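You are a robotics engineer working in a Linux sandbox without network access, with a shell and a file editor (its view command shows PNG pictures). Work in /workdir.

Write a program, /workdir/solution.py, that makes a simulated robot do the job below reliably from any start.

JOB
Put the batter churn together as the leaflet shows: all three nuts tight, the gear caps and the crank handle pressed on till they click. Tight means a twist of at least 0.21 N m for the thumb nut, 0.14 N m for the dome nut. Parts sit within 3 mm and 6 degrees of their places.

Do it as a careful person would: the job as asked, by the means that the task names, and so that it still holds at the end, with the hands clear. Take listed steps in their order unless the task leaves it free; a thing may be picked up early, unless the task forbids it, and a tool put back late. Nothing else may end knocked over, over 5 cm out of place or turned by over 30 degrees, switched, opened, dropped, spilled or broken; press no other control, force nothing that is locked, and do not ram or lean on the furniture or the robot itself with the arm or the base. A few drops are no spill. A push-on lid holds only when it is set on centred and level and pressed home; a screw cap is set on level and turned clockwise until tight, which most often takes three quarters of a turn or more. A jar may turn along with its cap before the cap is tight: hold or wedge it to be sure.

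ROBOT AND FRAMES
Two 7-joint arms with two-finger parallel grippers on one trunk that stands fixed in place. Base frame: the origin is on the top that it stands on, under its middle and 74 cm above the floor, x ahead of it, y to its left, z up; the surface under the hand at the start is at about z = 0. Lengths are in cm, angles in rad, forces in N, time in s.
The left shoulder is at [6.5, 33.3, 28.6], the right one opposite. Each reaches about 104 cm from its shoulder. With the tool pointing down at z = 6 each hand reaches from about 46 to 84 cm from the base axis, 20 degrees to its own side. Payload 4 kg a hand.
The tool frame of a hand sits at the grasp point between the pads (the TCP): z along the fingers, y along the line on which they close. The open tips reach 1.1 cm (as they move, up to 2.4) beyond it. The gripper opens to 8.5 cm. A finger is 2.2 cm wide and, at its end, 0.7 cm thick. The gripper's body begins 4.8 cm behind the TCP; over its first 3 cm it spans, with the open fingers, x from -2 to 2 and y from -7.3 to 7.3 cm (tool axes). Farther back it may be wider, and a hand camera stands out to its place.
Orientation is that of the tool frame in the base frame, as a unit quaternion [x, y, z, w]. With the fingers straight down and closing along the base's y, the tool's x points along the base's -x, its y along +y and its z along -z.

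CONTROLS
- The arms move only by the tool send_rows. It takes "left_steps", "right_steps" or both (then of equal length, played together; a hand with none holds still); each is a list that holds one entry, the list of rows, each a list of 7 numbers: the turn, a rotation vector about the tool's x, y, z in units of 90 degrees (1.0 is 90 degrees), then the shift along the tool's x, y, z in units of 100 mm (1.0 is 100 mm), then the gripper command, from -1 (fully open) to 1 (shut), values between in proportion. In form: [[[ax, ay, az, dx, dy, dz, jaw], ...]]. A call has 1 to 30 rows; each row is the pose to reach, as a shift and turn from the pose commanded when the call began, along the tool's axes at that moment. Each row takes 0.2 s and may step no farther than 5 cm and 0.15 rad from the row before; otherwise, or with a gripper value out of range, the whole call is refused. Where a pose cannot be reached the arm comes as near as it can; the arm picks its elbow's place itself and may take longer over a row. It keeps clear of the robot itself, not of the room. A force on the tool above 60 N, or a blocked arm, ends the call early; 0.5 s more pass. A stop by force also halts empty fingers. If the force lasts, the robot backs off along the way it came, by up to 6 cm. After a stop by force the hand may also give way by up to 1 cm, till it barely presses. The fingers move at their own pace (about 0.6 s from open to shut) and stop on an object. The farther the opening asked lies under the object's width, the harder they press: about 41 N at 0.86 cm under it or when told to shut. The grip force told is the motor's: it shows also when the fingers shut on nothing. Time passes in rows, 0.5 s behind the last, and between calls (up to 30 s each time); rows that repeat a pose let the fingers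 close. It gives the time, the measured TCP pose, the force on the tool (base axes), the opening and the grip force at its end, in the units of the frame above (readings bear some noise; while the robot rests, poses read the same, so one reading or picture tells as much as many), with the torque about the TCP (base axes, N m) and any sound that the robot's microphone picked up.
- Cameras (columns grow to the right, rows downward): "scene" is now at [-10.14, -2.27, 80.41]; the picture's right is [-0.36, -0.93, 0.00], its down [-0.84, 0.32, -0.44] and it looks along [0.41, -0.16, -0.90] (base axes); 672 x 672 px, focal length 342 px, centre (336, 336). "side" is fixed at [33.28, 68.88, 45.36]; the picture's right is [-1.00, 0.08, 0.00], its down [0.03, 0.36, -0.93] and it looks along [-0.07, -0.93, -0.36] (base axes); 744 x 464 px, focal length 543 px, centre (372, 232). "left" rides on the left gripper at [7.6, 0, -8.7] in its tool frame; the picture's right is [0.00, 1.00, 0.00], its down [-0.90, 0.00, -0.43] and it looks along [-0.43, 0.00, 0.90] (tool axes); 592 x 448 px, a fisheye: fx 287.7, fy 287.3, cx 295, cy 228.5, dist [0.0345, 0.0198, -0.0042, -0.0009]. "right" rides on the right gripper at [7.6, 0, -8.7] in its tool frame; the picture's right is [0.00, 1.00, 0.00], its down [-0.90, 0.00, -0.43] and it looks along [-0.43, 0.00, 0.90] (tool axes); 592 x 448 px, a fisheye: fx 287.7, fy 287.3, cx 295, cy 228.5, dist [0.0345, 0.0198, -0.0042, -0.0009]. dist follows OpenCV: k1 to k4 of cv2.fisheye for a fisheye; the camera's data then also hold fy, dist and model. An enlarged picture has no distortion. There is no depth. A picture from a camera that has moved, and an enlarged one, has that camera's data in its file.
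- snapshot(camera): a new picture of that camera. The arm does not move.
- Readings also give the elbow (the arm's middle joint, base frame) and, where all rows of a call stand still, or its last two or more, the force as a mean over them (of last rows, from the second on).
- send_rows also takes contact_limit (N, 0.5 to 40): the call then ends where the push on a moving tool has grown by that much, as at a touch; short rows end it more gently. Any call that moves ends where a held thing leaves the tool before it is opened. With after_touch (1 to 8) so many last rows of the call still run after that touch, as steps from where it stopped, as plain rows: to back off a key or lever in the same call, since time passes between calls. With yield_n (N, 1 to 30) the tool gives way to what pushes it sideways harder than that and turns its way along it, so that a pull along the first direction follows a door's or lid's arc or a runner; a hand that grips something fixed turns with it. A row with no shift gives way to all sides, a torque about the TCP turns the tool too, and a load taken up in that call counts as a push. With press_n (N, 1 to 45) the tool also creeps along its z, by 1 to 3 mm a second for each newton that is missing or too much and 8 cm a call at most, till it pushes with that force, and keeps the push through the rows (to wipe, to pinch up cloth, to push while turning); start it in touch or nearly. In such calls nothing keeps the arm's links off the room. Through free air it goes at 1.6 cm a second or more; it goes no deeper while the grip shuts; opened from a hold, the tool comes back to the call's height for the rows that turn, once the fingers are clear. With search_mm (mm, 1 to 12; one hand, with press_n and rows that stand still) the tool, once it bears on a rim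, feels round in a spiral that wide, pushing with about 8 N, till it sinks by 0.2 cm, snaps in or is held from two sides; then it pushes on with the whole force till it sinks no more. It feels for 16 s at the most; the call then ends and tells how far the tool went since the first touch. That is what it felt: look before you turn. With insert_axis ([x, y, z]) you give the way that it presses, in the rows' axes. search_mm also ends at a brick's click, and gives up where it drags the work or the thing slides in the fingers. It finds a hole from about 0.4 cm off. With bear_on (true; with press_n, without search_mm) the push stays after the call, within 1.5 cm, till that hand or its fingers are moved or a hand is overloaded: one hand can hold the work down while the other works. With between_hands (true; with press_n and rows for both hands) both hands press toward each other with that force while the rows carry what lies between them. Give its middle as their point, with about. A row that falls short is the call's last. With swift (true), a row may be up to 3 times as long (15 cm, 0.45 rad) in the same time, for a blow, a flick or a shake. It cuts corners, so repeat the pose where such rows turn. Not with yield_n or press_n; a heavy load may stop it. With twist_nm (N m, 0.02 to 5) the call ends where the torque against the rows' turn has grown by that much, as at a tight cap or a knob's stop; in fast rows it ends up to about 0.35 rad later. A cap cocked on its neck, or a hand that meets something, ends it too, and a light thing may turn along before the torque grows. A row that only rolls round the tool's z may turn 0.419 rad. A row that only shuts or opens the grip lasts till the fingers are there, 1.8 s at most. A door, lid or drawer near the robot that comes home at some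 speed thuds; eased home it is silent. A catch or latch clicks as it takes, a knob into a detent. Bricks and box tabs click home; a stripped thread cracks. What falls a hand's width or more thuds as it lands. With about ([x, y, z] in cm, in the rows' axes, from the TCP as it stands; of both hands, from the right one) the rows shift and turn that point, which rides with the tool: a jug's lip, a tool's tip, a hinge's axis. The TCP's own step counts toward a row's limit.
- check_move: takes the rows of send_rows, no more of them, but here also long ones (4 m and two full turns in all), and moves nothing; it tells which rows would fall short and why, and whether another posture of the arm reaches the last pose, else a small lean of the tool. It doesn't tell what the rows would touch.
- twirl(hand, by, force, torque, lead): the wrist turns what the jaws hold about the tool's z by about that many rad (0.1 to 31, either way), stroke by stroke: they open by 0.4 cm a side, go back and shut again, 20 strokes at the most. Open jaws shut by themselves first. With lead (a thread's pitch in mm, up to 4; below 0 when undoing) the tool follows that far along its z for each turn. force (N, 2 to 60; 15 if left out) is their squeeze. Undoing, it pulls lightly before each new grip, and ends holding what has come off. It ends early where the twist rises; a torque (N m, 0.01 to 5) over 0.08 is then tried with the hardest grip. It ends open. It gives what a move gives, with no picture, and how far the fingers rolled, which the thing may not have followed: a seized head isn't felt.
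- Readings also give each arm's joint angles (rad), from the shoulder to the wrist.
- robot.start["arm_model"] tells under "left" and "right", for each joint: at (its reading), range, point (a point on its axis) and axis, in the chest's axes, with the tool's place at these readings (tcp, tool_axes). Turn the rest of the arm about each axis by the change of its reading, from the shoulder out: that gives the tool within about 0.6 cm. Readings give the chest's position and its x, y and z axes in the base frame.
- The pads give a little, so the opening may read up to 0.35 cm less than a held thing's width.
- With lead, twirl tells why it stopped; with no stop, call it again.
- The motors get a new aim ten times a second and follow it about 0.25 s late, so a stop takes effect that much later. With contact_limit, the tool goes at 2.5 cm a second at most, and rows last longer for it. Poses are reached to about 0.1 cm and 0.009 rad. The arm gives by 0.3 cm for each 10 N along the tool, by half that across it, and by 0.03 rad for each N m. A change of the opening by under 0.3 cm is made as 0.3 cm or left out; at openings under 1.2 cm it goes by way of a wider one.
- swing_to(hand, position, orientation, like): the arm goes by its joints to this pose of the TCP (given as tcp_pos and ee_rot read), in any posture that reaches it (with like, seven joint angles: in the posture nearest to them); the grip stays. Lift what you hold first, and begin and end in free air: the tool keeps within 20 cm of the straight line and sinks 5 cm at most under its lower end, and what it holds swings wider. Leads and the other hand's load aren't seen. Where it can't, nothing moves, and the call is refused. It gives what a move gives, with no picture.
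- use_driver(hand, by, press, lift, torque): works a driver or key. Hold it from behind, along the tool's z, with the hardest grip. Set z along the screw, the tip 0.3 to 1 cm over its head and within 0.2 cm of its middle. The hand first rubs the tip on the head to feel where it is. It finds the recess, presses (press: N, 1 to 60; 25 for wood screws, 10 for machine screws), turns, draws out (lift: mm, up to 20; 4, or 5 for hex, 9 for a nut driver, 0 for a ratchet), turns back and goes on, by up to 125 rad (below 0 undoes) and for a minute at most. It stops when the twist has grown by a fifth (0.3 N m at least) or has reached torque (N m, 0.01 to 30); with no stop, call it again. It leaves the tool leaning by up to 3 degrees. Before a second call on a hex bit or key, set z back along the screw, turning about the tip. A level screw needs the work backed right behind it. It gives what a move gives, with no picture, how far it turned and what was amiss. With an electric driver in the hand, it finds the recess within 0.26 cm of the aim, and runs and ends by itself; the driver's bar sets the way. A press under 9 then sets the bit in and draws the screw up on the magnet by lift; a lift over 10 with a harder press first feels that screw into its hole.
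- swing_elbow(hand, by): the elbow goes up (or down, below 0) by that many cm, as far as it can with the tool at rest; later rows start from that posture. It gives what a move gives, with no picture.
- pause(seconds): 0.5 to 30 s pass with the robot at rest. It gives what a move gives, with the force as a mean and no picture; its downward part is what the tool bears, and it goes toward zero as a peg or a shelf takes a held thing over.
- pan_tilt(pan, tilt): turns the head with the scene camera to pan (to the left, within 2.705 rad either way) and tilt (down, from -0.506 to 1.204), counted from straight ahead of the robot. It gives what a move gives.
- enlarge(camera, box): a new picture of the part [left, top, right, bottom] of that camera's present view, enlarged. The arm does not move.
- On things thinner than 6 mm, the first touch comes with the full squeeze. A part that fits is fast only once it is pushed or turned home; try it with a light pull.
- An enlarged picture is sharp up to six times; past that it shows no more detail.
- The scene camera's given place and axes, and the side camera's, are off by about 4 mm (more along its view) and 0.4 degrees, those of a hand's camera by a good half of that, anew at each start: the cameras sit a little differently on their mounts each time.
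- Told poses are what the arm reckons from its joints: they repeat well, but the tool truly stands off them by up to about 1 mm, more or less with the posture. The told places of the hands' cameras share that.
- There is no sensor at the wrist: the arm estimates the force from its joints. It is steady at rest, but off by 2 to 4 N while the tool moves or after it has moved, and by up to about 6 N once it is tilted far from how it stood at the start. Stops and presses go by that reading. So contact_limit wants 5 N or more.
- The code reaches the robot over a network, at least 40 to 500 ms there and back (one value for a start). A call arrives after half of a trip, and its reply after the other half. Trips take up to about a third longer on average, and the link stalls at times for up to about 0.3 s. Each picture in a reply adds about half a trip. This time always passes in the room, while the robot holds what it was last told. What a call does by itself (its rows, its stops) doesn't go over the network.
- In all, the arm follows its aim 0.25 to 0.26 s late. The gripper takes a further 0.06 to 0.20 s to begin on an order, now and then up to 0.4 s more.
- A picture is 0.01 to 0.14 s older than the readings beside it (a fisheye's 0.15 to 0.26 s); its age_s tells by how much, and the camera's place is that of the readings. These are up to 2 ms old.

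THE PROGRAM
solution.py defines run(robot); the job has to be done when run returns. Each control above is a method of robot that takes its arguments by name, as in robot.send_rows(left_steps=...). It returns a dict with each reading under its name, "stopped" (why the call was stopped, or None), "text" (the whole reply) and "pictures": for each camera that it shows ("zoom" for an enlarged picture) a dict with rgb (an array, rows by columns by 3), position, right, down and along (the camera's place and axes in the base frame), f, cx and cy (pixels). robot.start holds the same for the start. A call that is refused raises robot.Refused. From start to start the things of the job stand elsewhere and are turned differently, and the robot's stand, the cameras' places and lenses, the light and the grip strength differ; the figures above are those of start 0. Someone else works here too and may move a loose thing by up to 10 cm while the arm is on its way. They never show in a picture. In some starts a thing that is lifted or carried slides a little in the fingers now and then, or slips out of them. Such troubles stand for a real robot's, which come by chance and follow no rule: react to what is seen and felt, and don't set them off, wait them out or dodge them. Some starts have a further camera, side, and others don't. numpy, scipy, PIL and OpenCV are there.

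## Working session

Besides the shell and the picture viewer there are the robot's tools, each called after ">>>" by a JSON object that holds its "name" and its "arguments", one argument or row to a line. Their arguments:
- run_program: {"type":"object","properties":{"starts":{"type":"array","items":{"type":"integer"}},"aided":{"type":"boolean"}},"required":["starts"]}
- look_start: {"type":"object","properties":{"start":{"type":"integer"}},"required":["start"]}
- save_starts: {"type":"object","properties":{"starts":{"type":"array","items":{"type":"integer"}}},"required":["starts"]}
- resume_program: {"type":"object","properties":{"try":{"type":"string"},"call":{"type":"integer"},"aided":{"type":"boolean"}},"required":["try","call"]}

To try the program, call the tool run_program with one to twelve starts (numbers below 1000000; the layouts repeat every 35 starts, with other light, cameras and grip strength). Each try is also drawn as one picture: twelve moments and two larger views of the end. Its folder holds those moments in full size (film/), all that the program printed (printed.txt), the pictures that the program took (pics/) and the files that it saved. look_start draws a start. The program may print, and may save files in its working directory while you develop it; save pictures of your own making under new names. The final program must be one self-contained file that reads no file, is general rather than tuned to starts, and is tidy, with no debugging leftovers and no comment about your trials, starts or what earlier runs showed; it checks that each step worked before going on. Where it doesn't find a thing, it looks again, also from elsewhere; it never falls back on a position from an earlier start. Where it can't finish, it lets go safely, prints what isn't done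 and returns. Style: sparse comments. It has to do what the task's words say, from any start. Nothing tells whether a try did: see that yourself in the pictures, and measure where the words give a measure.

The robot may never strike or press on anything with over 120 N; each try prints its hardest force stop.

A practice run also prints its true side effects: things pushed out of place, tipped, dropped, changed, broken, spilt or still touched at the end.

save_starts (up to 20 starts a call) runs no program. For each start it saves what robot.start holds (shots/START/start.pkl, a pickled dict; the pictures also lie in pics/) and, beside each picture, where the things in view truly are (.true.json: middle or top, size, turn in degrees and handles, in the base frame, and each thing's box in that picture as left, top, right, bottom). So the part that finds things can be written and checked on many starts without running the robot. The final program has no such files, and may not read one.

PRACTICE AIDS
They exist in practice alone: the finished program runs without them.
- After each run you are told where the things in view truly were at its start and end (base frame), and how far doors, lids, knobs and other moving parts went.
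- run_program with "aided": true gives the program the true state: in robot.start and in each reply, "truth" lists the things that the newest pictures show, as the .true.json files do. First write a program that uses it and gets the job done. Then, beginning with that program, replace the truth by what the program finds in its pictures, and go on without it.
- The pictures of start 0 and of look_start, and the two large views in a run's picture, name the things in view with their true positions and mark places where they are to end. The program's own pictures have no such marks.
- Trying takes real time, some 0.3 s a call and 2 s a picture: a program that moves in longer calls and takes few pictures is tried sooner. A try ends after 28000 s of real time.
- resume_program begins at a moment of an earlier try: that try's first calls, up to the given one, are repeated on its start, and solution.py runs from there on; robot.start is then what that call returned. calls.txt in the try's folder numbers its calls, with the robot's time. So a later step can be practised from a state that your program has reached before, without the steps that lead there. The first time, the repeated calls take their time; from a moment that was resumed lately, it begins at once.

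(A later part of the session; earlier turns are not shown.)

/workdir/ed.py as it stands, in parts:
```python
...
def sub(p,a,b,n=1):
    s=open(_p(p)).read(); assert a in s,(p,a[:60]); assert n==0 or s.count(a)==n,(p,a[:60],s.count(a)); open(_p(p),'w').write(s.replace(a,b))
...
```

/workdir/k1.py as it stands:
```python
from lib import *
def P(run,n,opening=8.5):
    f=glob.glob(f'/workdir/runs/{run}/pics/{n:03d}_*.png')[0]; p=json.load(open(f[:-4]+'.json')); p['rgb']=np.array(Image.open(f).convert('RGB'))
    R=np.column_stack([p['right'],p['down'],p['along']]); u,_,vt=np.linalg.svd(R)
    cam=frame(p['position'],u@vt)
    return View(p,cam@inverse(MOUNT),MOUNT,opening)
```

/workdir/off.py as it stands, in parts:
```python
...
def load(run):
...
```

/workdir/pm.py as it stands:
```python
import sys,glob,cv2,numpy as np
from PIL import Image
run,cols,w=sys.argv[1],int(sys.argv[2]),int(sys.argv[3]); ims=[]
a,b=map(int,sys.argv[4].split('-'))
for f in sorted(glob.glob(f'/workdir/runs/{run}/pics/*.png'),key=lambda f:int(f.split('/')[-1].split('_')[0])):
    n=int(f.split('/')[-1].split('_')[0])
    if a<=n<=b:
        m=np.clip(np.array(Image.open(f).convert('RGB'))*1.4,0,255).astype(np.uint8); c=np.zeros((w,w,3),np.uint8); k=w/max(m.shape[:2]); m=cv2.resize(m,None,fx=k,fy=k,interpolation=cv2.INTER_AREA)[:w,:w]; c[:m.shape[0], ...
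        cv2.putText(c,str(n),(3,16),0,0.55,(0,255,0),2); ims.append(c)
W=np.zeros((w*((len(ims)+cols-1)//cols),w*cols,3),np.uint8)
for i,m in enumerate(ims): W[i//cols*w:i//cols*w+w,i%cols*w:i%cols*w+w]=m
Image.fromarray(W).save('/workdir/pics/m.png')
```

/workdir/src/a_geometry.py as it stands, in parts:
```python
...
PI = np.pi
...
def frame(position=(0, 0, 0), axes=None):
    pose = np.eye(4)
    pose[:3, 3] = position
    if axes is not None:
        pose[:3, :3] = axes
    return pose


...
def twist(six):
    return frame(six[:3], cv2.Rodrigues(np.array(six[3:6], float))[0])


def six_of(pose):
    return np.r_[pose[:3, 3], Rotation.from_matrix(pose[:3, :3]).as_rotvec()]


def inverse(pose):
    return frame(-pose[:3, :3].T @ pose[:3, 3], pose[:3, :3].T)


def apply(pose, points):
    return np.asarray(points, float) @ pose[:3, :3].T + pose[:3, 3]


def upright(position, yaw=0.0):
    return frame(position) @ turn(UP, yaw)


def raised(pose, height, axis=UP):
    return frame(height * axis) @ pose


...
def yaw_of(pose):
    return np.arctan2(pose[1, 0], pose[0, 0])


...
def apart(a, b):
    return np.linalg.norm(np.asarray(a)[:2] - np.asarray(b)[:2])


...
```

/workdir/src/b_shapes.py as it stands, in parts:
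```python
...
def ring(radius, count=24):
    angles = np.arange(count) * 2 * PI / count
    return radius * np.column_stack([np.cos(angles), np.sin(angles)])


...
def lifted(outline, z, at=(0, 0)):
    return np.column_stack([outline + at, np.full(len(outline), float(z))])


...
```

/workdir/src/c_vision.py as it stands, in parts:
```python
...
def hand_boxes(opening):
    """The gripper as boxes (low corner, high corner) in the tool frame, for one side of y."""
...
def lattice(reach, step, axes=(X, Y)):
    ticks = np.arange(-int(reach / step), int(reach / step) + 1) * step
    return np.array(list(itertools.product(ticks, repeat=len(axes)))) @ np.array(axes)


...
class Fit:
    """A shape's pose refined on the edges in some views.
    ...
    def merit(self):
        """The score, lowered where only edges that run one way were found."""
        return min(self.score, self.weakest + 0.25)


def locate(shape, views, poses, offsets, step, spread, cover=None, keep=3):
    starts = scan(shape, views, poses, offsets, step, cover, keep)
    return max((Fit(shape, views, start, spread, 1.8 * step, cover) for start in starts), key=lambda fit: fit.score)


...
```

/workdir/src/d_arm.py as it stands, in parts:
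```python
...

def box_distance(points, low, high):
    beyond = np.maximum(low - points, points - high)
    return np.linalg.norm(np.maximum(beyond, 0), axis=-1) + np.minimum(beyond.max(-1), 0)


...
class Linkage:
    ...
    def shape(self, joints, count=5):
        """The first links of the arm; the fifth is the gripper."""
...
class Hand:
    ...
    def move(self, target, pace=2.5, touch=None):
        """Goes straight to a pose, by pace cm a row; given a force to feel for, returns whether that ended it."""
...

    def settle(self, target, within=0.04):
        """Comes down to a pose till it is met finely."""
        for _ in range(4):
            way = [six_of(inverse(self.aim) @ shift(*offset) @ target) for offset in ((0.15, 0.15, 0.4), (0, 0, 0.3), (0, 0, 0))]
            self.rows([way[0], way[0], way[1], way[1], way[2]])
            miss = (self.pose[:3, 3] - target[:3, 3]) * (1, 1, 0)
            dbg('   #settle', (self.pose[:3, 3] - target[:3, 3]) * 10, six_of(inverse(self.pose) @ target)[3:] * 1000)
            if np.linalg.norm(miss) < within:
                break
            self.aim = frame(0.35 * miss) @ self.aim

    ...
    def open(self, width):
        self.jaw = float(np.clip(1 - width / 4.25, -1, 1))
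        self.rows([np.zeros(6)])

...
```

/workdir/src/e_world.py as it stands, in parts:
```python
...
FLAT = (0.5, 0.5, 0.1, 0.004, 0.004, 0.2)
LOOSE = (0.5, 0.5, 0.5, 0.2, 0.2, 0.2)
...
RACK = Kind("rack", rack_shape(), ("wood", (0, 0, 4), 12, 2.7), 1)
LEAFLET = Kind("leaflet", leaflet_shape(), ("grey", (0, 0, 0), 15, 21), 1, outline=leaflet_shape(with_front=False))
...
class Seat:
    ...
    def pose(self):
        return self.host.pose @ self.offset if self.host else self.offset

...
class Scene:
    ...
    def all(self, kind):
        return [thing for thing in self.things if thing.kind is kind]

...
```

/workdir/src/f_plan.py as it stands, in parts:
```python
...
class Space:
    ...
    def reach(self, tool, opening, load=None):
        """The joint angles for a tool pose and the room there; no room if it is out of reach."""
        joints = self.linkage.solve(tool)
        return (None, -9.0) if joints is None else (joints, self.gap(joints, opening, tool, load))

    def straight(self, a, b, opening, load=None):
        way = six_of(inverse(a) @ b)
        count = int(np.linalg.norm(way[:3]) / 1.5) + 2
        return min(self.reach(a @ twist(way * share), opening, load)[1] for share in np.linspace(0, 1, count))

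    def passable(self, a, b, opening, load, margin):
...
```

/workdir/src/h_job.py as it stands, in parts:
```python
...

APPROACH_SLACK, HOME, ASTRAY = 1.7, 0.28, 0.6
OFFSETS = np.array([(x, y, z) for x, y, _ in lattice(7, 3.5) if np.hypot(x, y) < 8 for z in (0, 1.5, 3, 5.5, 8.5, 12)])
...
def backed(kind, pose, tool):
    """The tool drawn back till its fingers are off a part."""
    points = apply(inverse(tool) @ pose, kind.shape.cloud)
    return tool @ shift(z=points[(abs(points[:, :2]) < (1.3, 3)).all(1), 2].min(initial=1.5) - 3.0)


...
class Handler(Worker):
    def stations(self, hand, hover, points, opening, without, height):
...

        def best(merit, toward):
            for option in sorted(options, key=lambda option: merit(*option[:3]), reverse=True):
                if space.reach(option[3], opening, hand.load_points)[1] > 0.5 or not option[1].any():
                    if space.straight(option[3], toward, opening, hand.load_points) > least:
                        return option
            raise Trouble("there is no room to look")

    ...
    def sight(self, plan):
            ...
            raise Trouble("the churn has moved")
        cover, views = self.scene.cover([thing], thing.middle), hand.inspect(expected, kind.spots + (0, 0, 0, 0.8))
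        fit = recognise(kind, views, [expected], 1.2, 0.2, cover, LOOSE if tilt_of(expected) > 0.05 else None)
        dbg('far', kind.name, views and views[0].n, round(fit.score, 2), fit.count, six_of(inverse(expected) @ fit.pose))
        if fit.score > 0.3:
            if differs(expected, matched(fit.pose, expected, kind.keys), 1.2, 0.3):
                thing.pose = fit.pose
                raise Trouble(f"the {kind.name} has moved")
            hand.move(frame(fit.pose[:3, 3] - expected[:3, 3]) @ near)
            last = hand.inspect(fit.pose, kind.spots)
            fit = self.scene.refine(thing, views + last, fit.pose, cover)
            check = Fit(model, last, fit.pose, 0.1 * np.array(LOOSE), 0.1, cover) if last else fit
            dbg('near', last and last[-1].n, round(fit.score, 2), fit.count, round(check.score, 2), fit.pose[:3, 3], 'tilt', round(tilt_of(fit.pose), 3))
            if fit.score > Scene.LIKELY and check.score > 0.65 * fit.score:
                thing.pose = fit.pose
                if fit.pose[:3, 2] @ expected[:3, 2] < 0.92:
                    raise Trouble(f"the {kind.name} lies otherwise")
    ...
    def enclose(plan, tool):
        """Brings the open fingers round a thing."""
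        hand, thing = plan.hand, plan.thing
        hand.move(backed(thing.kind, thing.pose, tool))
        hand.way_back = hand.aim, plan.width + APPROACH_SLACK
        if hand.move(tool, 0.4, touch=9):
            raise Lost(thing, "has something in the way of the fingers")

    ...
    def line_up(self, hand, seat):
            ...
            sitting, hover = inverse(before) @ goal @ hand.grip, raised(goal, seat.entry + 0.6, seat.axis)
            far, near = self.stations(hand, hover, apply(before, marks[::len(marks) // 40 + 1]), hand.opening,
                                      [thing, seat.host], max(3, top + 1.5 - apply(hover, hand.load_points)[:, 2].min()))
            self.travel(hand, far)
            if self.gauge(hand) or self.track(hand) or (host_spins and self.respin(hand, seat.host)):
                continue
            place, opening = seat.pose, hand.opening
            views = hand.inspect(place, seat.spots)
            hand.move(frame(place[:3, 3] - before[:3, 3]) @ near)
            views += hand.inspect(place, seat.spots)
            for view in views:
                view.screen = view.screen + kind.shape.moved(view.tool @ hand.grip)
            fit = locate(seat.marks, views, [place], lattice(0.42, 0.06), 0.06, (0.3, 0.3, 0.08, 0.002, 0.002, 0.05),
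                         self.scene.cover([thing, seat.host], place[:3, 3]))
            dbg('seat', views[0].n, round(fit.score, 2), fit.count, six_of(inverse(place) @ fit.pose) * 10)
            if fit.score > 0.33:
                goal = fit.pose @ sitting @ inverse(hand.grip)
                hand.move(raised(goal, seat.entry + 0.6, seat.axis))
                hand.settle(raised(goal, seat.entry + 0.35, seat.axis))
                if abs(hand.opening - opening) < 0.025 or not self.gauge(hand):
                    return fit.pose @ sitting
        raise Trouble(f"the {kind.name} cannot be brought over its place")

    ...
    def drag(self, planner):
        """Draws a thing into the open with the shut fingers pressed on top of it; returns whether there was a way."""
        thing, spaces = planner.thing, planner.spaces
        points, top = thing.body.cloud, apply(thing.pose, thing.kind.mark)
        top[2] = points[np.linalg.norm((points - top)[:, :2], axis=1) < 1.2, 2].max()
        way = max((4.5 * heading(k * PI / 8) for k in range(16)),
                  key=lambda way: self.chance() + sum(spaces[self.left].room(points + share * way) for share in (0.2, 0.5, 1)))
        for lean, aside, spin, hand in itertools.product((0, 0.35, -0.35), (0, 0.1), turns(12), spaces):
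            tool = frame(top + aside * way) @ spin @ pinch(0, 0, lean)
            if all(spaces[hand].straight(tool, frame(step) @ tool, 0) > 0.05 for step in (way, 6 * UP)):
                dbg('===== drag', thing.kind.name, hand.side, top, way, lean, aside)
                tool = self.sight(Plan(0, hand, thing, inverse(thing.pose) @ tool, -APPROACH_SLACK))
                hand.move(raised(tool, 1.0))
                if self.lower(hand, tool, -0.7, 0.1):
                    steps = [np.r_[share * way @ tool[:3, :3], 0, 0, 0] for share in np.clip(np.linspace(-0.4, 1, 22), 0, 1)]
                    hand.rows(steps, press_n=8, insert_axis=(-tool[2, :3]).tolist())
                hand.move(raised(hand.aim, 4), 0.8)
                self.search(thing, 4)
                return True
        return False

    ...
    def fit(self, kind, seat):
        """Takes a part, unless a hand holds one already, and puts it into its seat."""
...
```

View /workdir/pics/m.png

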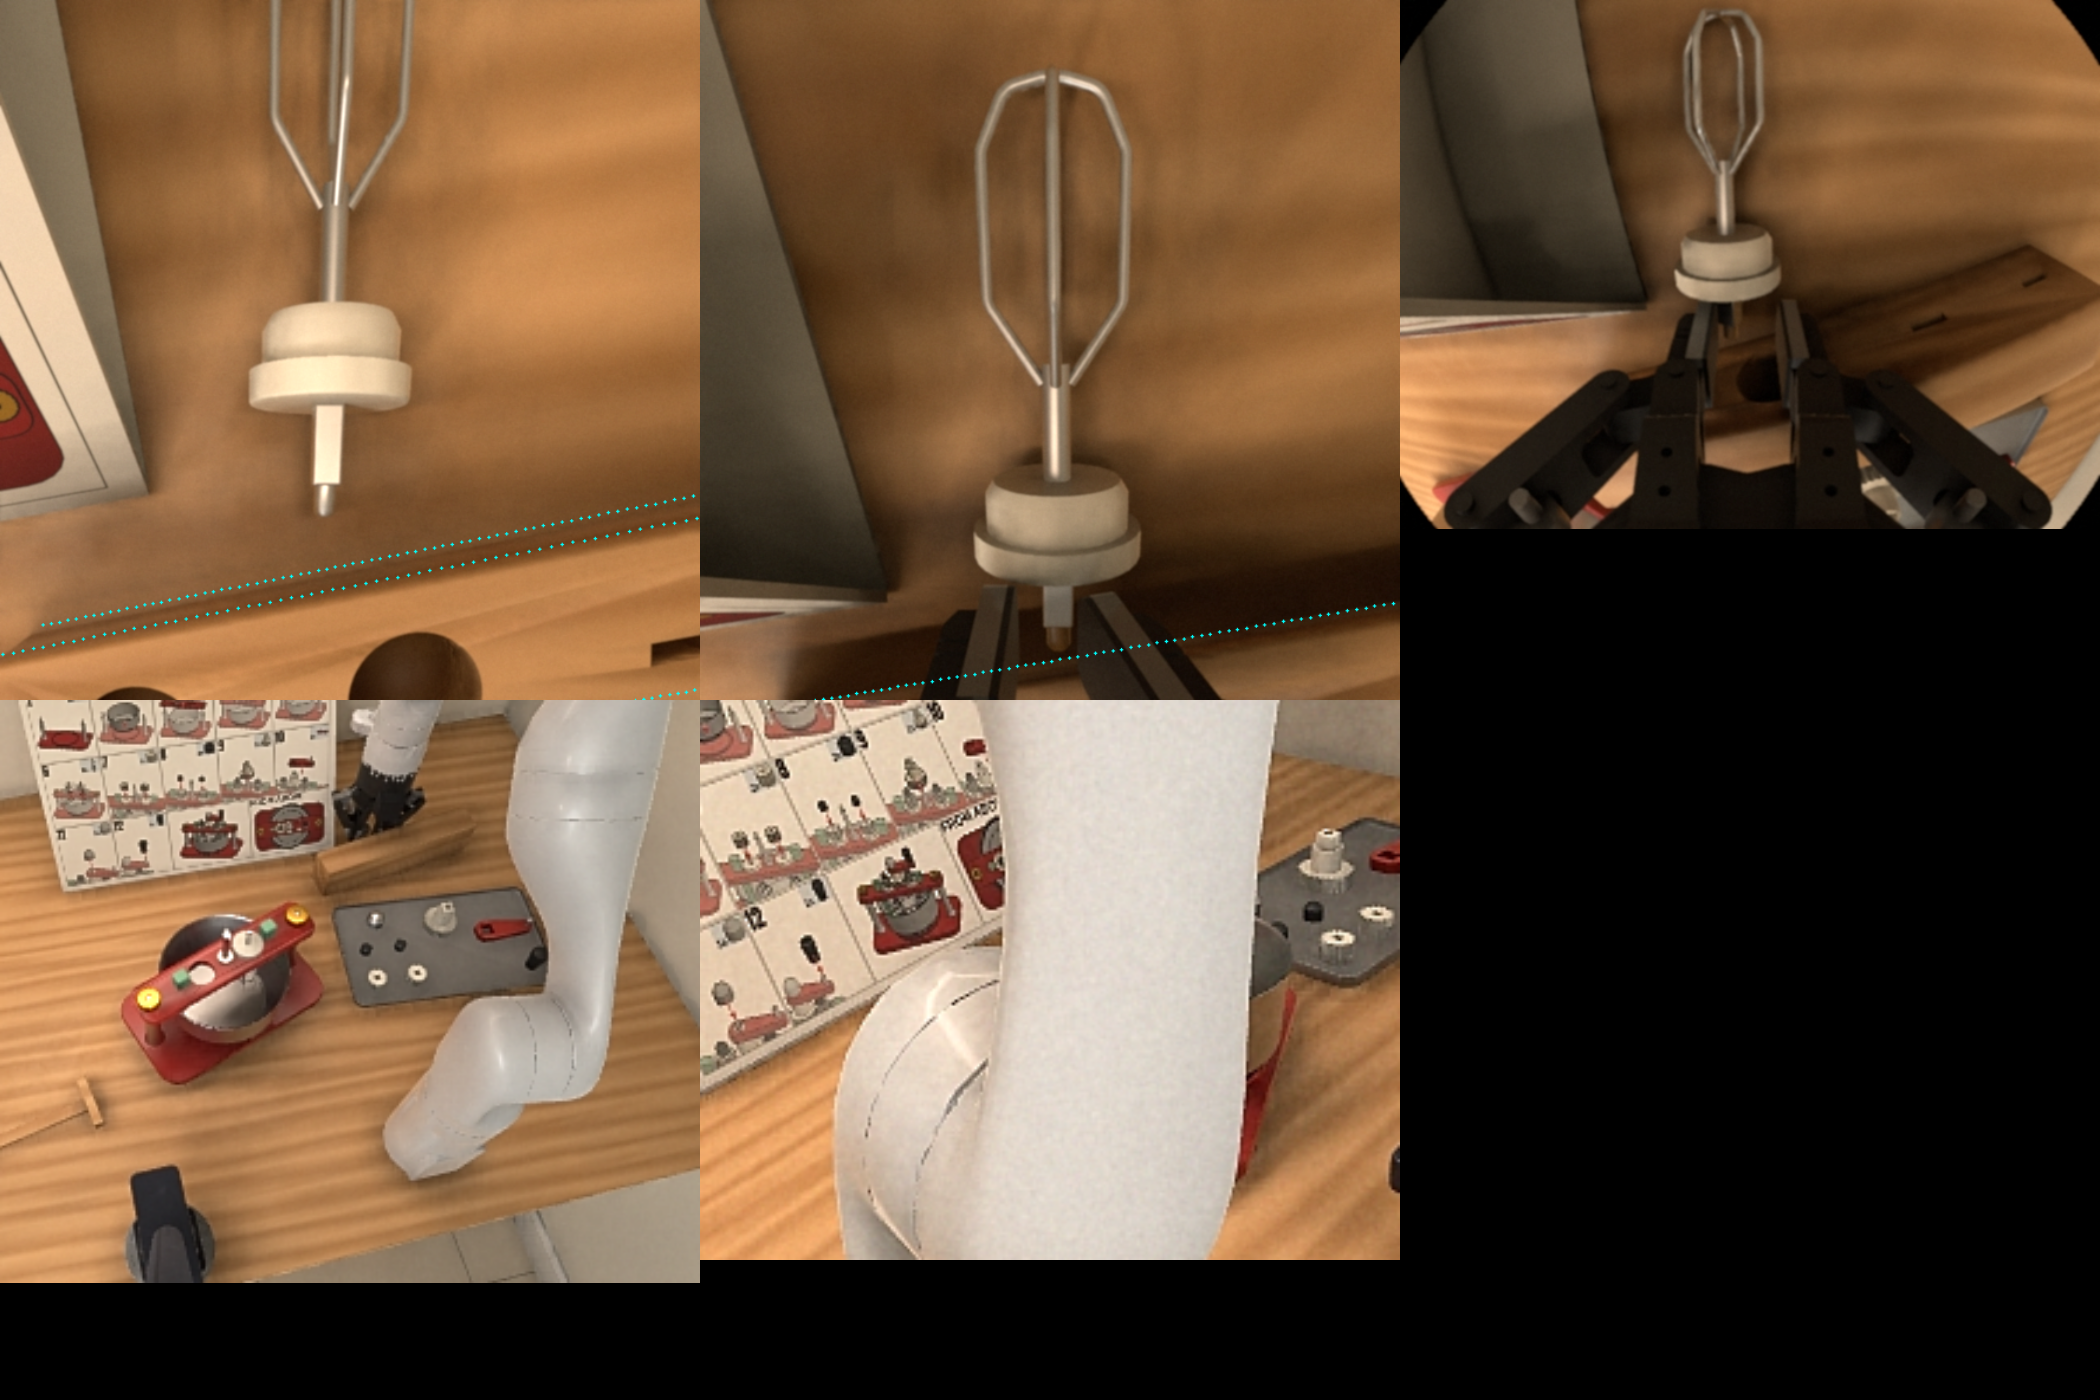

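```bash
cd /workdir; cat > k2.py <<'E'
from k1 import *
run='034_start29'
R=upright((46.55,-44.7,0),-PI/2)
vs=[P(run,n) for n in (40,66,475)]
poses = [upright((x, y, 0), 0.04 * k) for x in (42, 55) for y in range(-40, 41, 10) for k in range(-2, 3)]
L=locate(LEAFLET.shape, vs, poses, lattice(7, 0.7), 0.7, FLAT, keep=5); print('leaflet',L.score,L.pose[:3,3],yaw_of(L.pose))
def gaps(tool,pts,op=2.4):
    b=hand_boxes(op); near=apply(inverse(tool),pts); near[:,1]=abs(near[:,1]); d=box_distance(near[:,None],b[:,0],b[:,1]).min(0); return d.min().round(2),d.argmin()
for a,b in ((464,467),(489,498)):
    A,B=P(run,a).tool,P(run,b).tool; w=six_of(inverse(A)@B)
    for s in np.linspace(0,1,9):
        T=A@twist(w*s); print(T[:3,3],gaps(T,apply(R,RACK.shape.cloud)),gaps(T,apply(L.pose,LEAFLET.shape.cloud)))
print(len(RACK.shape.cloud), RACK.shape.cloud.max(0))
for n in (464,467): print(json.load(open(glob.glob(f'runs/{run}/pics/{n}_*.json')[0])))
v=P(run,464,2.4)
f=Fit(RACK.shape,[v,P(run,401,3.3),P(run,398,3.3),P(run,369,3.3)],R,LOOSE,0.4); print(f.score,f.pose[:3,3])
E
python k2.py; sed -n 437,452p runs/034_start29/calls.txt; python pm.py 034_start23 5 330 500-549
```

```text
leaflet 0.6926707457838472 [ 52.98 -15.46   0.16] -0.029866213090159046
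[ 44.96 -37.74  13.41] (np.float64(7.01), np.int64(0)) (np.float64(8.77), np.int64(6))
[ 45.87 -38.22  12.46] (np.float64(6.06), np.int64(0)) (np.float64(7.63), np.int64(6))
[ 46.78 -38.69  11.51] (np.float64(5.11), np.int64(0)) (np.float64(6.53), np.int64(6))
[ 47.68 -39.16  10.56] (np.float64(4.15), np.int64(0)) (np.float64(5.55), np.int64(6))
[ 48.59 -39.64   9.61] (np.float64(3.2), np.int64(0)) (np.float64(4.76), np.int64(6))
[ 49.5  -40.11   8.66] (np.float64(2.24), np.int64(0)) (np.float64(4.2), np.int64(6))
[ 50.4  -40.59   7.71] (np.float64(1.32), np.int64(0)) (np.float64(3.57), np.int64(0))
[ 51.31 -41.06   6.76] (np.float64(0.76), np.int64(0)) (np.float64(2.75), np.int64(2))
[ 52.22 -41.54   5.81] (np.float64(1.59), np.int64(0)) (np.float64(1.95), np.int64(2))
[ 44.93 -40.51  14.04] (np.float64(7.66), np.int64(0)) (np.float64(9.46), np.int64(6))
[ 45.87 -40.57  13.26] (np.float64(6.88), np.int64(0)) (np.float64(8.38), np.int64(6))
[ 46.8  -40.62  12.48] (np.float64(6.09), np.int64(0)) (np.float64(7.34), np.int64(6))
[ 47.74 -40.68  11.69] (np.float64(5.3), np.int64(0)) (np.float64(6.36), np.int64(6))
[ 48.68 -40.74  10.91] (np.float64(4.51), np.int64(0)) (np.float64(5.46), np.int64(6))
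[ 49.62 -40.79  10.13] (np.float64(3.72), np.int64(0)) (np.float64(4.66), np.int64(6))
[ 50.56 -40.85   9.34] (np.float64(2.96), np.int64(0)) (np.float64(4.06), np.int64(6))
[ 51.5  -40.91   8.56] (np.float64(2.37), np.int64(0)) (np.float64(3.4), np.int64(0))
[ 52.44 -40.96   7.78] (np.float64(2.31), np.int64(0)) (np.float64(2.29), np.int64(2))
1070 [12.    2.75  4.  ]
{'position': [52.03, -39.1, 22.42], 'right': [-0.189, -0.982, 0.0001], 'down': [-0.9034, 0.174, 0.392], 'along': [-0.3849, 0.0739, -0.92], 'f': 650.8, 'cx': 206.1, 'cy': 682.0, 'age_s': 0.219}
{'position': [59.16, -42.82, 14.93], 'right': [-0.191, -0.9816, 0.0073], 'down': [-0.9084, 0.1796, 0.3777], 'along': [-0.372, 0.0656, -0.9259], 'f': 529.0, 'cx': 314.1, 'cy': 446.8, 'age_s': 0.213}
0.4873359850868283 [ 46.41 -44.47  -0.06]
437 1220.3 s send_rows
438 1222.5 s swing_to
439 1223.6 s pause
440 1223.6 s enlarge
441 1228.8 s send_rows
442 1236.8 s send_rows
443 1238.1 s swing_to
444 1239.1 s pause
445 1239.2 s snapshot
446 1243.9 s send_rows
447 1245.0 s pause
448 1245.0 s enlarge
449 1254.3 s send_rows
450 1255.7 s send_rows
451 1256.9 s send_rows
452 1259.3 s send_rows
```

View /workdir/pics/m.png

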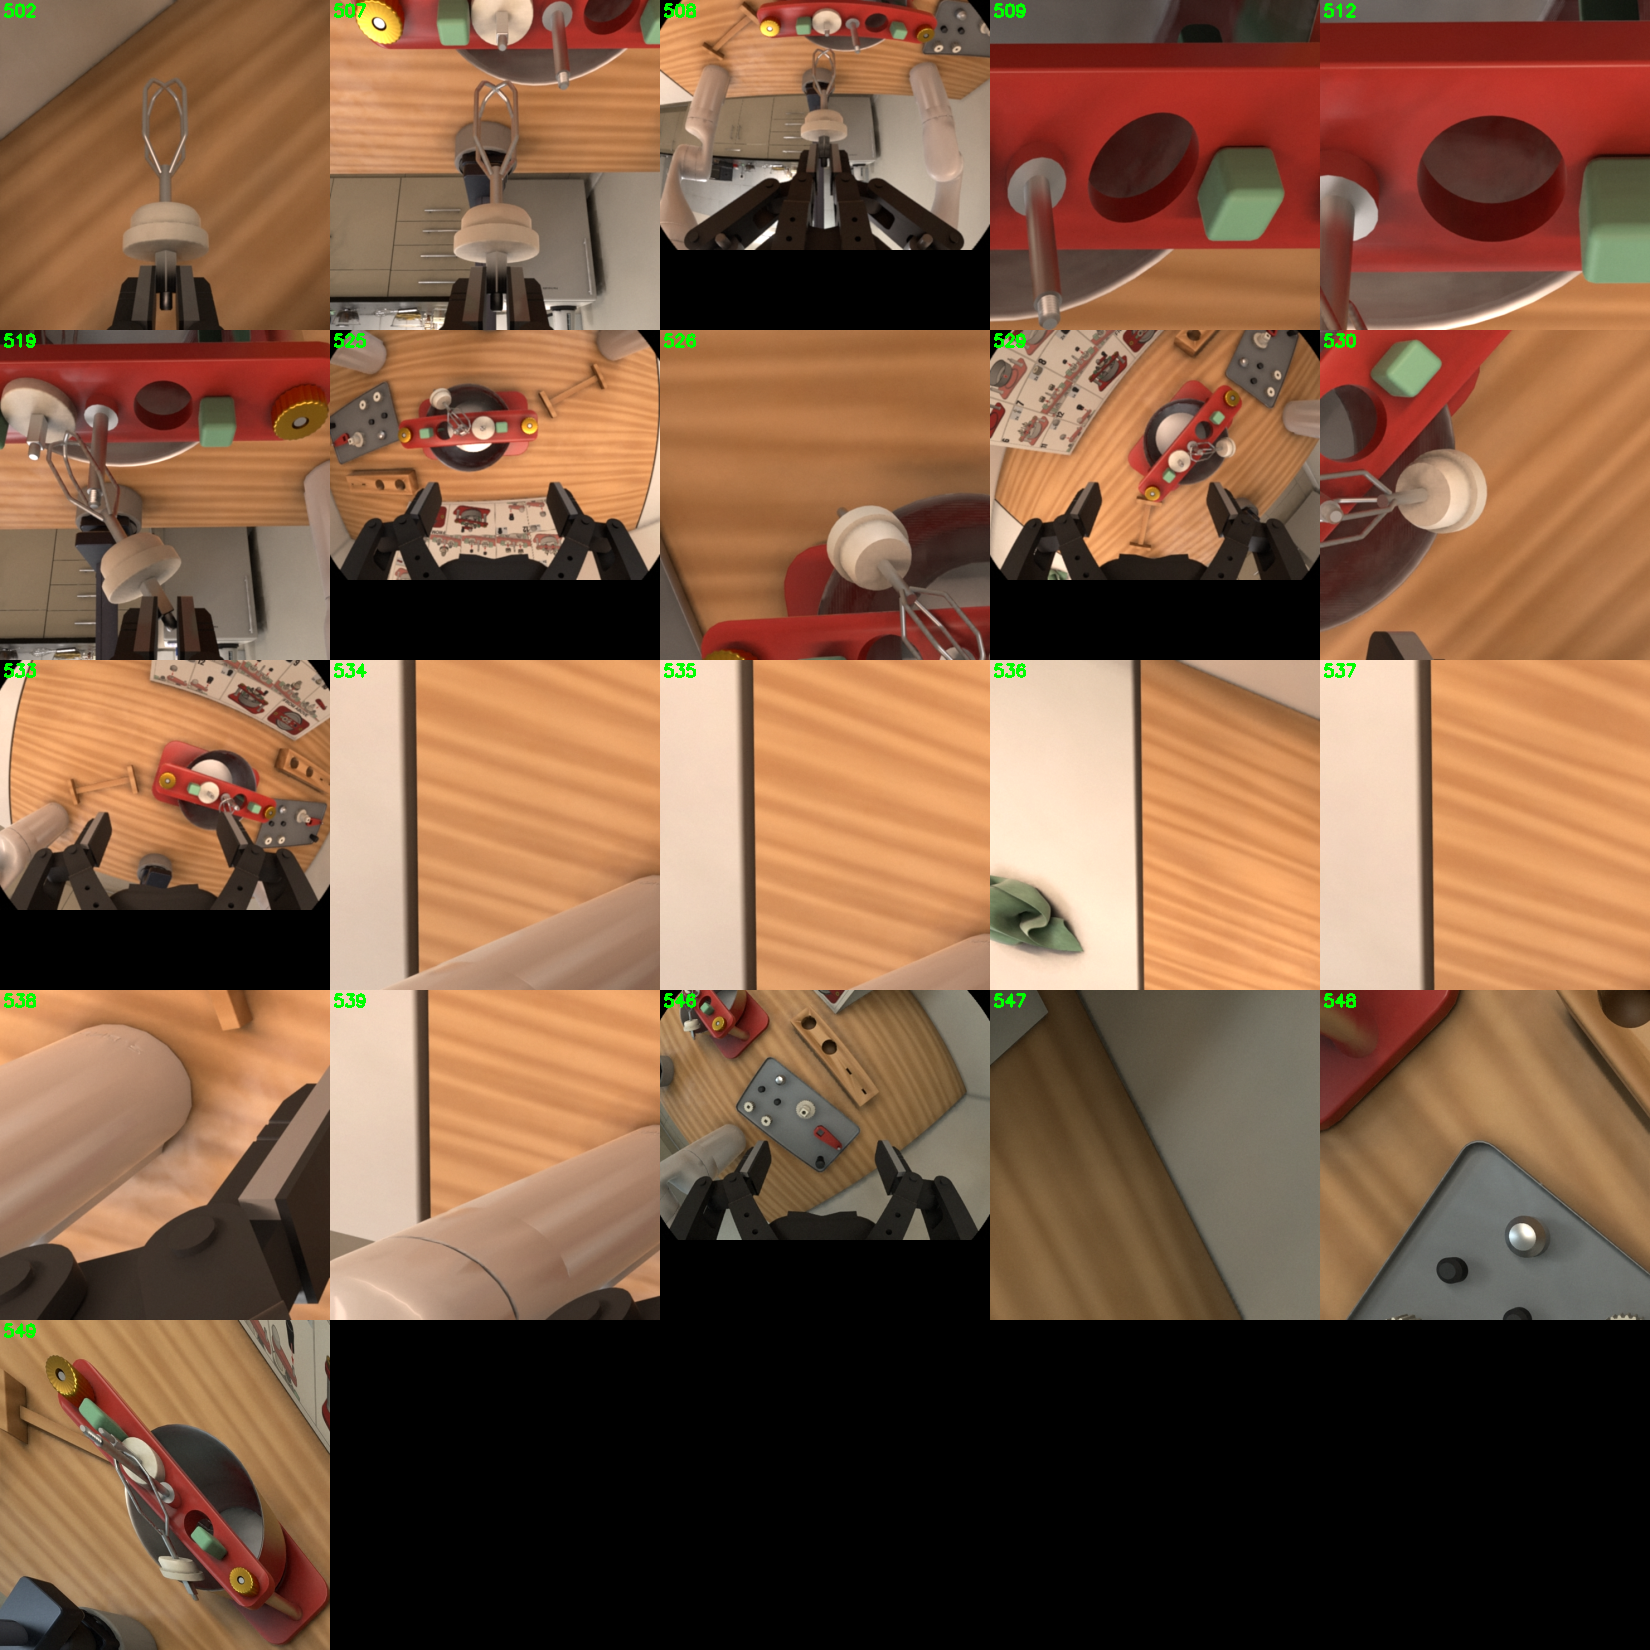

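```bash
cd /workdir; grep -n "def beater_shape" -A42 src/b_shapes.py; sed -n '/^class Shape/,/^def /p' src/b_shapes.py | head -130; cat > k2.py <<'E'
from k1 import *
run='034_start23'
for n in (507,509,512,519): 
    T=P(run,n).tool; print(n,T[:3,3],T[:3,2],T[:3,0])
E
python k2.py; awk '$2>1150 && $2<1290 {printf "%s:%s:%s ", $1,$2,substr($4,1,6)}' runs/034_start23/calls.txt
```

```text
245:def beater_shape():
246-    shape = Shape(0.22).cone(0, 0.7, 1.9, top=ANY).cone(-0.85, 0, 1.6, top=None, base=False)
247-    shape.cone(-1.12, -0.85, 1.4, 1.6, top=None).cone(-3.3, -1.12, 0.23, top=None, base=False)
248-    shape.prism(oblong(0.335, 0.335), 0.7, CAP_Z, crease=UNSEEN, base=False, uprights=True)
249-    return shape.cone(CAP_Z, 3.1, 0.28, top=None, base=False).cone(3.1, 3.2, 0.28, 0.21, top=ANY, base=False, sides=False)
250-
251-
252-def peg_shape():
253-    shape = Shape(0.07).rim(oblong(0.315, 0.315), CAP_Z, tones=(LIGHT, LIGHT))
254-    shape.rim(oblong(0.355, 0.355), CAP_Z, tones=(DARK, UNSEEN))
255-    return shape.rim(oblong(0.35, 0.35), 0.7, tones=(DARK, UNSEEN), under=True)
256-
257-
258-def cage_shape():
259-    shape = Shape(0.4)
260-    wire = ((0.22, -3.12), (1.42, -4.8), (1.42, -7.5), (0.84, -8.58), (0, -8.8))
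261-    for k in range(4):
262-        bends = [r * heading(k * PI / 2) + z * UP for r, z in wire]
263-        for a, b in zip(bends[:3], bends[1:]):
264-            shape.rod(a, b, 0.09, 0.09)
265-        shape.cloud = np.concatenate([shape.cloud, bends])
266-    return shape
267-
268-
269-def small_gear_shape():
270-    shape = Shape(0.1).rim(oblong(0.4, 0.4), 1.8, tones=(LIGHT, LIGHT), hole=True)
271-    shape.rim(toothed(1.11, 1.28, SMALL_TEETH), 1.8, tones=(ANY, LIGHT))
272-    return shape + Shape(0.2).slab(ring(1.12, 16), 0, 1.8)
273-
274-
275-def large_gear_shape():
276-    shape = Shape(0.2).slab(ring(2.1, 20), 0, 1.4).rim(toothed(2.09, 2.26, LARGE_TEETH), 1.4, tones=(ANY, LIGHT))
277-    shape.cone(1.4, 3.4, 1.25, top=ANY, base=False).prism(oblong(0.74, 0.74), 3.4, 4.5, base=False)
278-    return shape + Shape(0.12).circle(0.44, 4.5, tones=(LIGHT, LIGHT), hole=True)
279-
280-
281-def bore_shape(radius):
282-    return Shape(0.07).circle(radius, 0, tones=(LIGHT, LIGHT), hole=True, under=True)
283-
284-
285-def drum_shape(radius, length, tone=ANY):
286-    """The outline of a toothed or knurled part that lies on its side."""
287-    return Shape(0.15).cone(0, length, radius, tone=tone, top=UNSEEN)
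class Shape:
    """A rigid thing as edges to look for, convex solids that hide edges, and points to keep clear of.

    An edge row holds a point, its tangent, the normals of its two faces, and
    its contrast as an outline and as a crease.
    """

    def __init__(self, spacing=0.25):
        self.spacing = spacing
        self.edges = np.zeros((0, 6, 3))
        self.cloud = np.zeros((0, 3))
        self.cones = []
        self.solids = []

    def edge(self, a, b, face, other, outline=ANY, crease=ANY):
        count = max(1, int(np.linalg.norm(b - a) / self.spacing))
        rows = [(a + (b - a) * (k + 1) / (count + 1), unit(b - a), face, other, outline, crease) for k in range(count)]
        self.edges = np.concatenate([self.edges, np.array(rows, float)])
        return self

    def rim(self, outline, z, at=(0, 0), tones=(ANY, ANY), hole=False, under=False, slope=0.0):
        corners = lifted(outline, z, at)
        for a, b in zip(corners, np.roll(corners, -1, 0)):
            side = unit(np.cross(b - a, UP)) * (-1 if hole else 1)
            self.edge(a, b, -UP if under else UP, unit(side + slope * UP), *tones)
        return self

    def circle(self, radius, z, at=(0, 0), **options):
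        count = int(np.clip(2 * PI * radius / self.spacing, 16, 72))
        return self.rim(ring(radius / np.cos(PI / count), count), z, at, **options)

    def solid(self, corners):
        hull = ConvexHull(corners)
        self.solids.append(np.unique(hull.equations.round(4), axis=0))
        points = []
        for a, b, c in corners[hull.simplices]:
            n = int(max(np.linalg.norm(b - a), np.linalg.norm(c - a), np.linalg.norm(c - b)) / (3 * self.spacing)) + 1
            i, j = np.triu_indices(n + 1)
            points.append(a + np.outer(i, b - a) / n + np.outer(n - j, c - a) / n)
        points = np.concatenate(points)
        keep = np.unique(np.round(points / (2 * self.spacing)), axis=0, return_index=True)[1]
        self.cloud = np.concatenate([self.cloud, points[keep]])
        return self

    def slab(self, outline, z0, z1, at=(0, 0)):
        return self.solid(np.concatenate([lifted(outline, z0, at), lifted(outline, z1, at)]))

    def tube(self, a, b, radius):
        length = np.linalg.norm(np.subtract(b, a))
        rings = [lifted(ring(share * radius, 10), z) for share, z in
                 ((0.6, -0.9 * radius), (1.03, -0.3 * radius), (1.03, length + 0.3 * radius), (0.6, length + 0.9 * radius))]
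        return self.solid(apply(along(a, np.subtract(b, a), (1, 0.3, 0.1)), np.concatenate(rings)))

    def prism(self, outline, z0, z1, at=(0, 0), tone=ANY, crease=LIGHT, base=True, uprights=False):
        self.slab(outline, z0, z1, at).rim(outline, z1, at, (tone, crease))
        if base:
            self.rim(outline, z0, at, (tone, UNSEEN), under=True)
        if uprights:
            low = lifted(outline, z0, at)
            sides = unit(np.cross(np.roll(low, -1, 0) - low, UP))
            for corner, face, other in zip(low, sides, np.roll(sides, 1, 0)):
                self.edge(corner, corner + (z1 - z0) * UP, face, other, tone, UNSEEN)
        return self

    def rod(self, a, b, r0, r1, tone=ANY):
        self.cones.append((np.array(a, float), np.array(b, float), r0, r1, tone))
        return self

    def cone(self, z0, z1, r0, r1=None, at=(0, 0), tone=ANY, top=LIGHT, base=True, sides=True):
        r1 = r0 if r1 is None else r1
        slope = (r0 - r1) / (z1 - z0)
        self.solid(np.concatenate([lifted(ring(r0, 16), z0, at), lifted(ring(r1, 16), z1, at)]))
        if sides:
            self.rod((*at, z0), (*at, z1), r0, r1, tone)
        if top is not None:
            self.circle(r1, z1, at, tones=(tone, top), slope=slope)
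        if base:
            self.circle(r0, z0, at, tones=(tone, ANY), under=True, slope=slope)
        return self

    def moved(self, pose):
        copy = Shape(self.spacing)
        copy.edges = self.edges.copy()
        copy.edges[:, 0] = apply(pose, self.edges[:, 0])
        copy.edges[:, 1:4] = self.edges[:, 1:4] @ pose[:3, :3].T
        copy.cloud = apply(pose, self.cloud)
        copy.cones = [(apply(pose, a), apply(pose, b), *rest) for a, b, *rest in self.cones]
        copy.solids = [planes @ inverse(pose) for planes in self.solids]
        return copy

    def above(self, z):
        part = self + Shape()
        part.edges = part.edges[part.edges[:, 0, 2] > z]
        return part

    def __add__(self, other):
        both = Shape(self.spacing)
        both.edges = np.concatenate([self.edges, other.edges])
        both.cloud = np.concatenate([self.cloud, other.cloud])
        both.cones, both.solids = self.cones + other.cones, self.solids + other.solids
        return both

    def hides(self, points, eye, inset=0.03):
        hidden = np.zeros(len(points), bool)
        for planes in self.solids:
            depth = points @ planes[:, :3].T + planes[:, 3] + inset
            rate = (eye - points) @ planes[:, :3].T
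            cross = -depth / np.where(abs(rate) < 1e-9, 1e-9, rate)
            enter = np.where(rate <= -1e-9, cross, 0).max(1)
            leave = np.where(rate > -1e-9, cross, 1).min(1)
            hidden |= enter < leave
        return hidden

    def seen_from(self, eye):
        """Rows of point, tangent, outward direction and contrast for the edges that show."""
        point, tangent, face, other, outline, crease = self.edges.transpose(1, 0, 2)
        sight = unit(eye - point)
        first, second = (face * sight).sum(1), (other * sight).sum(1)
        both = ((first > 0) & (second > 0))[:, None]
        tone = np.where(both & (second > 0.06)[:, None], crease, outline)
        rows = [np.stack([point, tangent, np.where(both, other, face + other), tone], 1)[(first > 0) | (second > 0)]]
        for a, b, r0, r1, tone in self.cones:
            length, axis = np.linalg.norm(b - a), unit(b - a)
            rise = (eye - a) @ axis
            across = eye - a - rise * axis
            cosine = (r0 + (r1 - r0) * rise / length) / (np.linalg.norm(across) + 1e-9)
            if abs(cosine) > 0.95:
                continue
            count = max(1, int(length / self.spacing))
            for sign in (1, -1):
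507 [29.65 -1.81 29.98] [-0.72 -0.   -0.7 ] [ 0.7  -0.01 -0.72]
509 [29.65 -1.81 29.99] [-0.72 -0.   -0.7 ] [ 0.7  -0.01 -0.72]
512 [29.71 -8.86 24.74] [-0.72  0.   -0.7 ] [ 0.7  -0.01 -0.72]
519 [29.61 -9.07 24.38] [-0.72 -0.   -0.7 ] [ 0.7  -0.01 -0.72]
365:1150.5:swing_ 366:1152.8:swing_ 367:1154.7:send_r 368:1156.0:pause 369:1156.2:snapsh 370:1158.5:enlarg 371:1163.4:swing_ 372:1165.8:swing_ 373:1167.0:send_r 374:1171.4:swing_ 375:1175.5:swing_ 376:1177.2:swing_ 377:1178.5:pause 378:1178.8:enlarg 379:1184.9:send_r 380:1186.2:pause 381:1186.5:enlarg 382:1190.7:send_r 383:1192.7:send_r 384:1194.0:send_r 385:1196.6:send_r 386:1197.9:pause 387:1198.1:enlarg 388:1203.9:swing_ 389:1206.7:swing_ 390:1210.6:swing_ 391:1214.4:swing_ 392:1215.6:pause 393:1215.8:enlarg 394:1217.9:snapsh 395:1218.4:enlarg 396:1222.8:send_r 397:1224.0:pause 398:1224.3:enlarg 399:1225.5:send_r 400:1227.2:send_r 401:1228.5:pause 402:1228.7:enlarg 403:1234.6:send_r 404:1238.9:send_r 405:1244.1:send_r 406:1245.2:send_r 407:1247.3:send_r 408:1248.5:pause 409:1248.8:enlarg 410:1273.3:send_r 411:1276.3:swing_ 412:1278.7:swing_ 413:1280.0:pause 414:1280.2:enlarg 415:1285.1:send_r 416:1286.3:pause 417:1286.6:enlarg 
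```

```bash
cd /workdir; cat ed.py; cat > k3.py <<'E'
from ed import *
sub('b_shapes','''        shape.cloud = np.concatenate([shape.cloud, bends])
    return shape
''','''    radii, heights = np.array(wire[::-1]).T
    shape.cloud = np.concatenate([lifted(ring(np.interp(z, heights, radii), 12), z) for z in np.linspace(-8.8, -3.6, 13)])
    return shape
''')
sub('f_plan','''        count = int(np.linalg.norm(way[:3]) / 1.5) + 2
        return min(self.reach(a @ twist(way * share), opening, load)[1] for share in np.linspace(0, 1, count))
''','''        count = int(np.linalg.norm(way[:3]) / 0.7) + 2
        return all(self.reach(a @ twist(way * share), opening, load)[1] > margin for share in np.linspace(0, 1, count))
''')
sub('f_plan','''    def straight(self, a, b, opening, load=None):
''','''    def straight(self, a, b, opening, margin, load=None):
''')
sub('d_arm','''def box_distance(''','''def corner(a, b):
    """The lower of two poses, raised to the height of the other."""
    low, high = sorted((a, b), key=lambda pose: pose[2, 3])
    return raised(low, high[2, 3] - low[2, 3])


def box_distance(''')
sub('d_arm','''    def settle(self''','''    def cross(self, target):
        """Goes to a pose near by, keeping high for the sideways part of the way."""
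        if apart(self.aim[:3, 3], target[:3, 3]) > 1.5 and abs(self.aim[2, 3] - target[2, 3]) > 1:
            self.move(corner(self.aim, target))
        self.move(target)

    def settle(self''')
sub('h_job','''        def best(merit, toward):
            for option in sorted(options, key=lambda option: merit(*option[:3]), reverse=True):
                if space.reach(option[3], opening, hand.load_points)[1] > 0.5 or not option[1].any():
                    if space.straight(option[3], toward, opening, hand.load_points) > least:
                        return option
''','''        def free(*ends):
            low, high = sorted(ends, key=lambda pose: pose[2, 3])
            legs = [(high, WAY_ROOM)] * (apart(low[:3, 3], high[:3, 3]) > 1) + [(low, least)]
            return all(space.straight(end, corner(*ends), opening, margin, hand.load_points) for end, margin in legs)

        def best(merit, toward):
            for option in sorted(options, key=lambda option: merit(*option[:3]), reverse=True):
                if (space.reach(option[3], opening, hand.load_points)[1] > 0.5 or not option[1].any()) and free(option[3], toward):
                    return option
''')
sub('h_job','APPROACH_SLACK, HOME, ASTRAY = 1.7, 0.28, 0.6','APPROACH_SLACK, WAY_ROOM, HOME, ASTRAY = 1.7, 1.3, 0.28, 0.6')
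sub('h_job','hand.move(frame(fit.pose[:3, 3] - expected[:3, 3]) @ near)','hand.cross(frame(fit.pose[:3, 3] - expected[:3, 3]) @ near)')
sub('h_job','hand.move(backed(thing.kind, thing.pose, tool))','hand.cross(backed(thing.kind, thing.pose, tool))')
sub('h_job','hand.move(frame(place[:3, 3] - before[:3, 3]) @ near)','hand.cross(frame(place[:3, 3] - before[:3, 3]) @ near)')
sub('h_job','hand.move(raised(goal, seat.entry + 0.6, seat.axis))','hand.cross(raised(goal, seat.entry + 0.6, seat.axis))')
sub('h_job','straight(tool, frame(step) @ tool, 0) > 0.05 for','straight(tool, frame(step) @ tool, 0, 0.05) for')
sub('h_job','hand.move(raised(tool, 1.0))','hand.cross(raised(tool, 1.0))')
E
python k3.py; grep -n "def apart" -A3 src/a_geometry.py; grep -n "def ring" -A4 src/*.py; grep -n "def lifted" -A4 src/*.py; ls runs/035_start26/pics shots/26 2>/dev/null
```

```text
def _p(p): return '/workdir/src/'+p+('' if p.endswith('.py') else '.py')
def sub(p,a,b,n=1):
    s=open(_p(p)).read(); assert a in s,(p,a[:60]); assert n==0 or s.count(a)==n,(p,a[:60],s.count(a)); open(_p(p),'w').write(s.replace(a,b))
def between(p,a,b,new):
    s=open(_p(p)).read(); i=s.index(a); j=s.index(b,i) if b else len(s); open(_p(p),'w').write(s[:i]+new+s[j:])
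104:def apart(a, b):
105-    return np.linalg.norm(np.asarray(a)[:2] - np.asarray(b)[:2])
106-
107-
src/b_shapes.py:15:def ring(radius, count=24):
src/b_shapes.py-16-    angles = np.arange(count) * 2 * PI / count
src/b_shapes.py-17-    return radius * np.column_stack([np.cos(angles), np.sin(angles)])
src/b_shapes.py-18-
src/b_shapes.py-19-
src/b_shapes.py:32:def lifted(outline, z, at=(0, 0)):
src/b_shapes.py-33-    return np.column_stack([outline + at, np.full(len(outline), float(z))])
src/b_shapes.py-34-
src/b_shapes.py-35-
src/b_shapes.py-36-class Shape:
runs/035_start26/pics:
000_left.json
000_left.png
000_right.json
000_right.png
000_scene.json
000_scene.png
000_side.json
000_side.png
```

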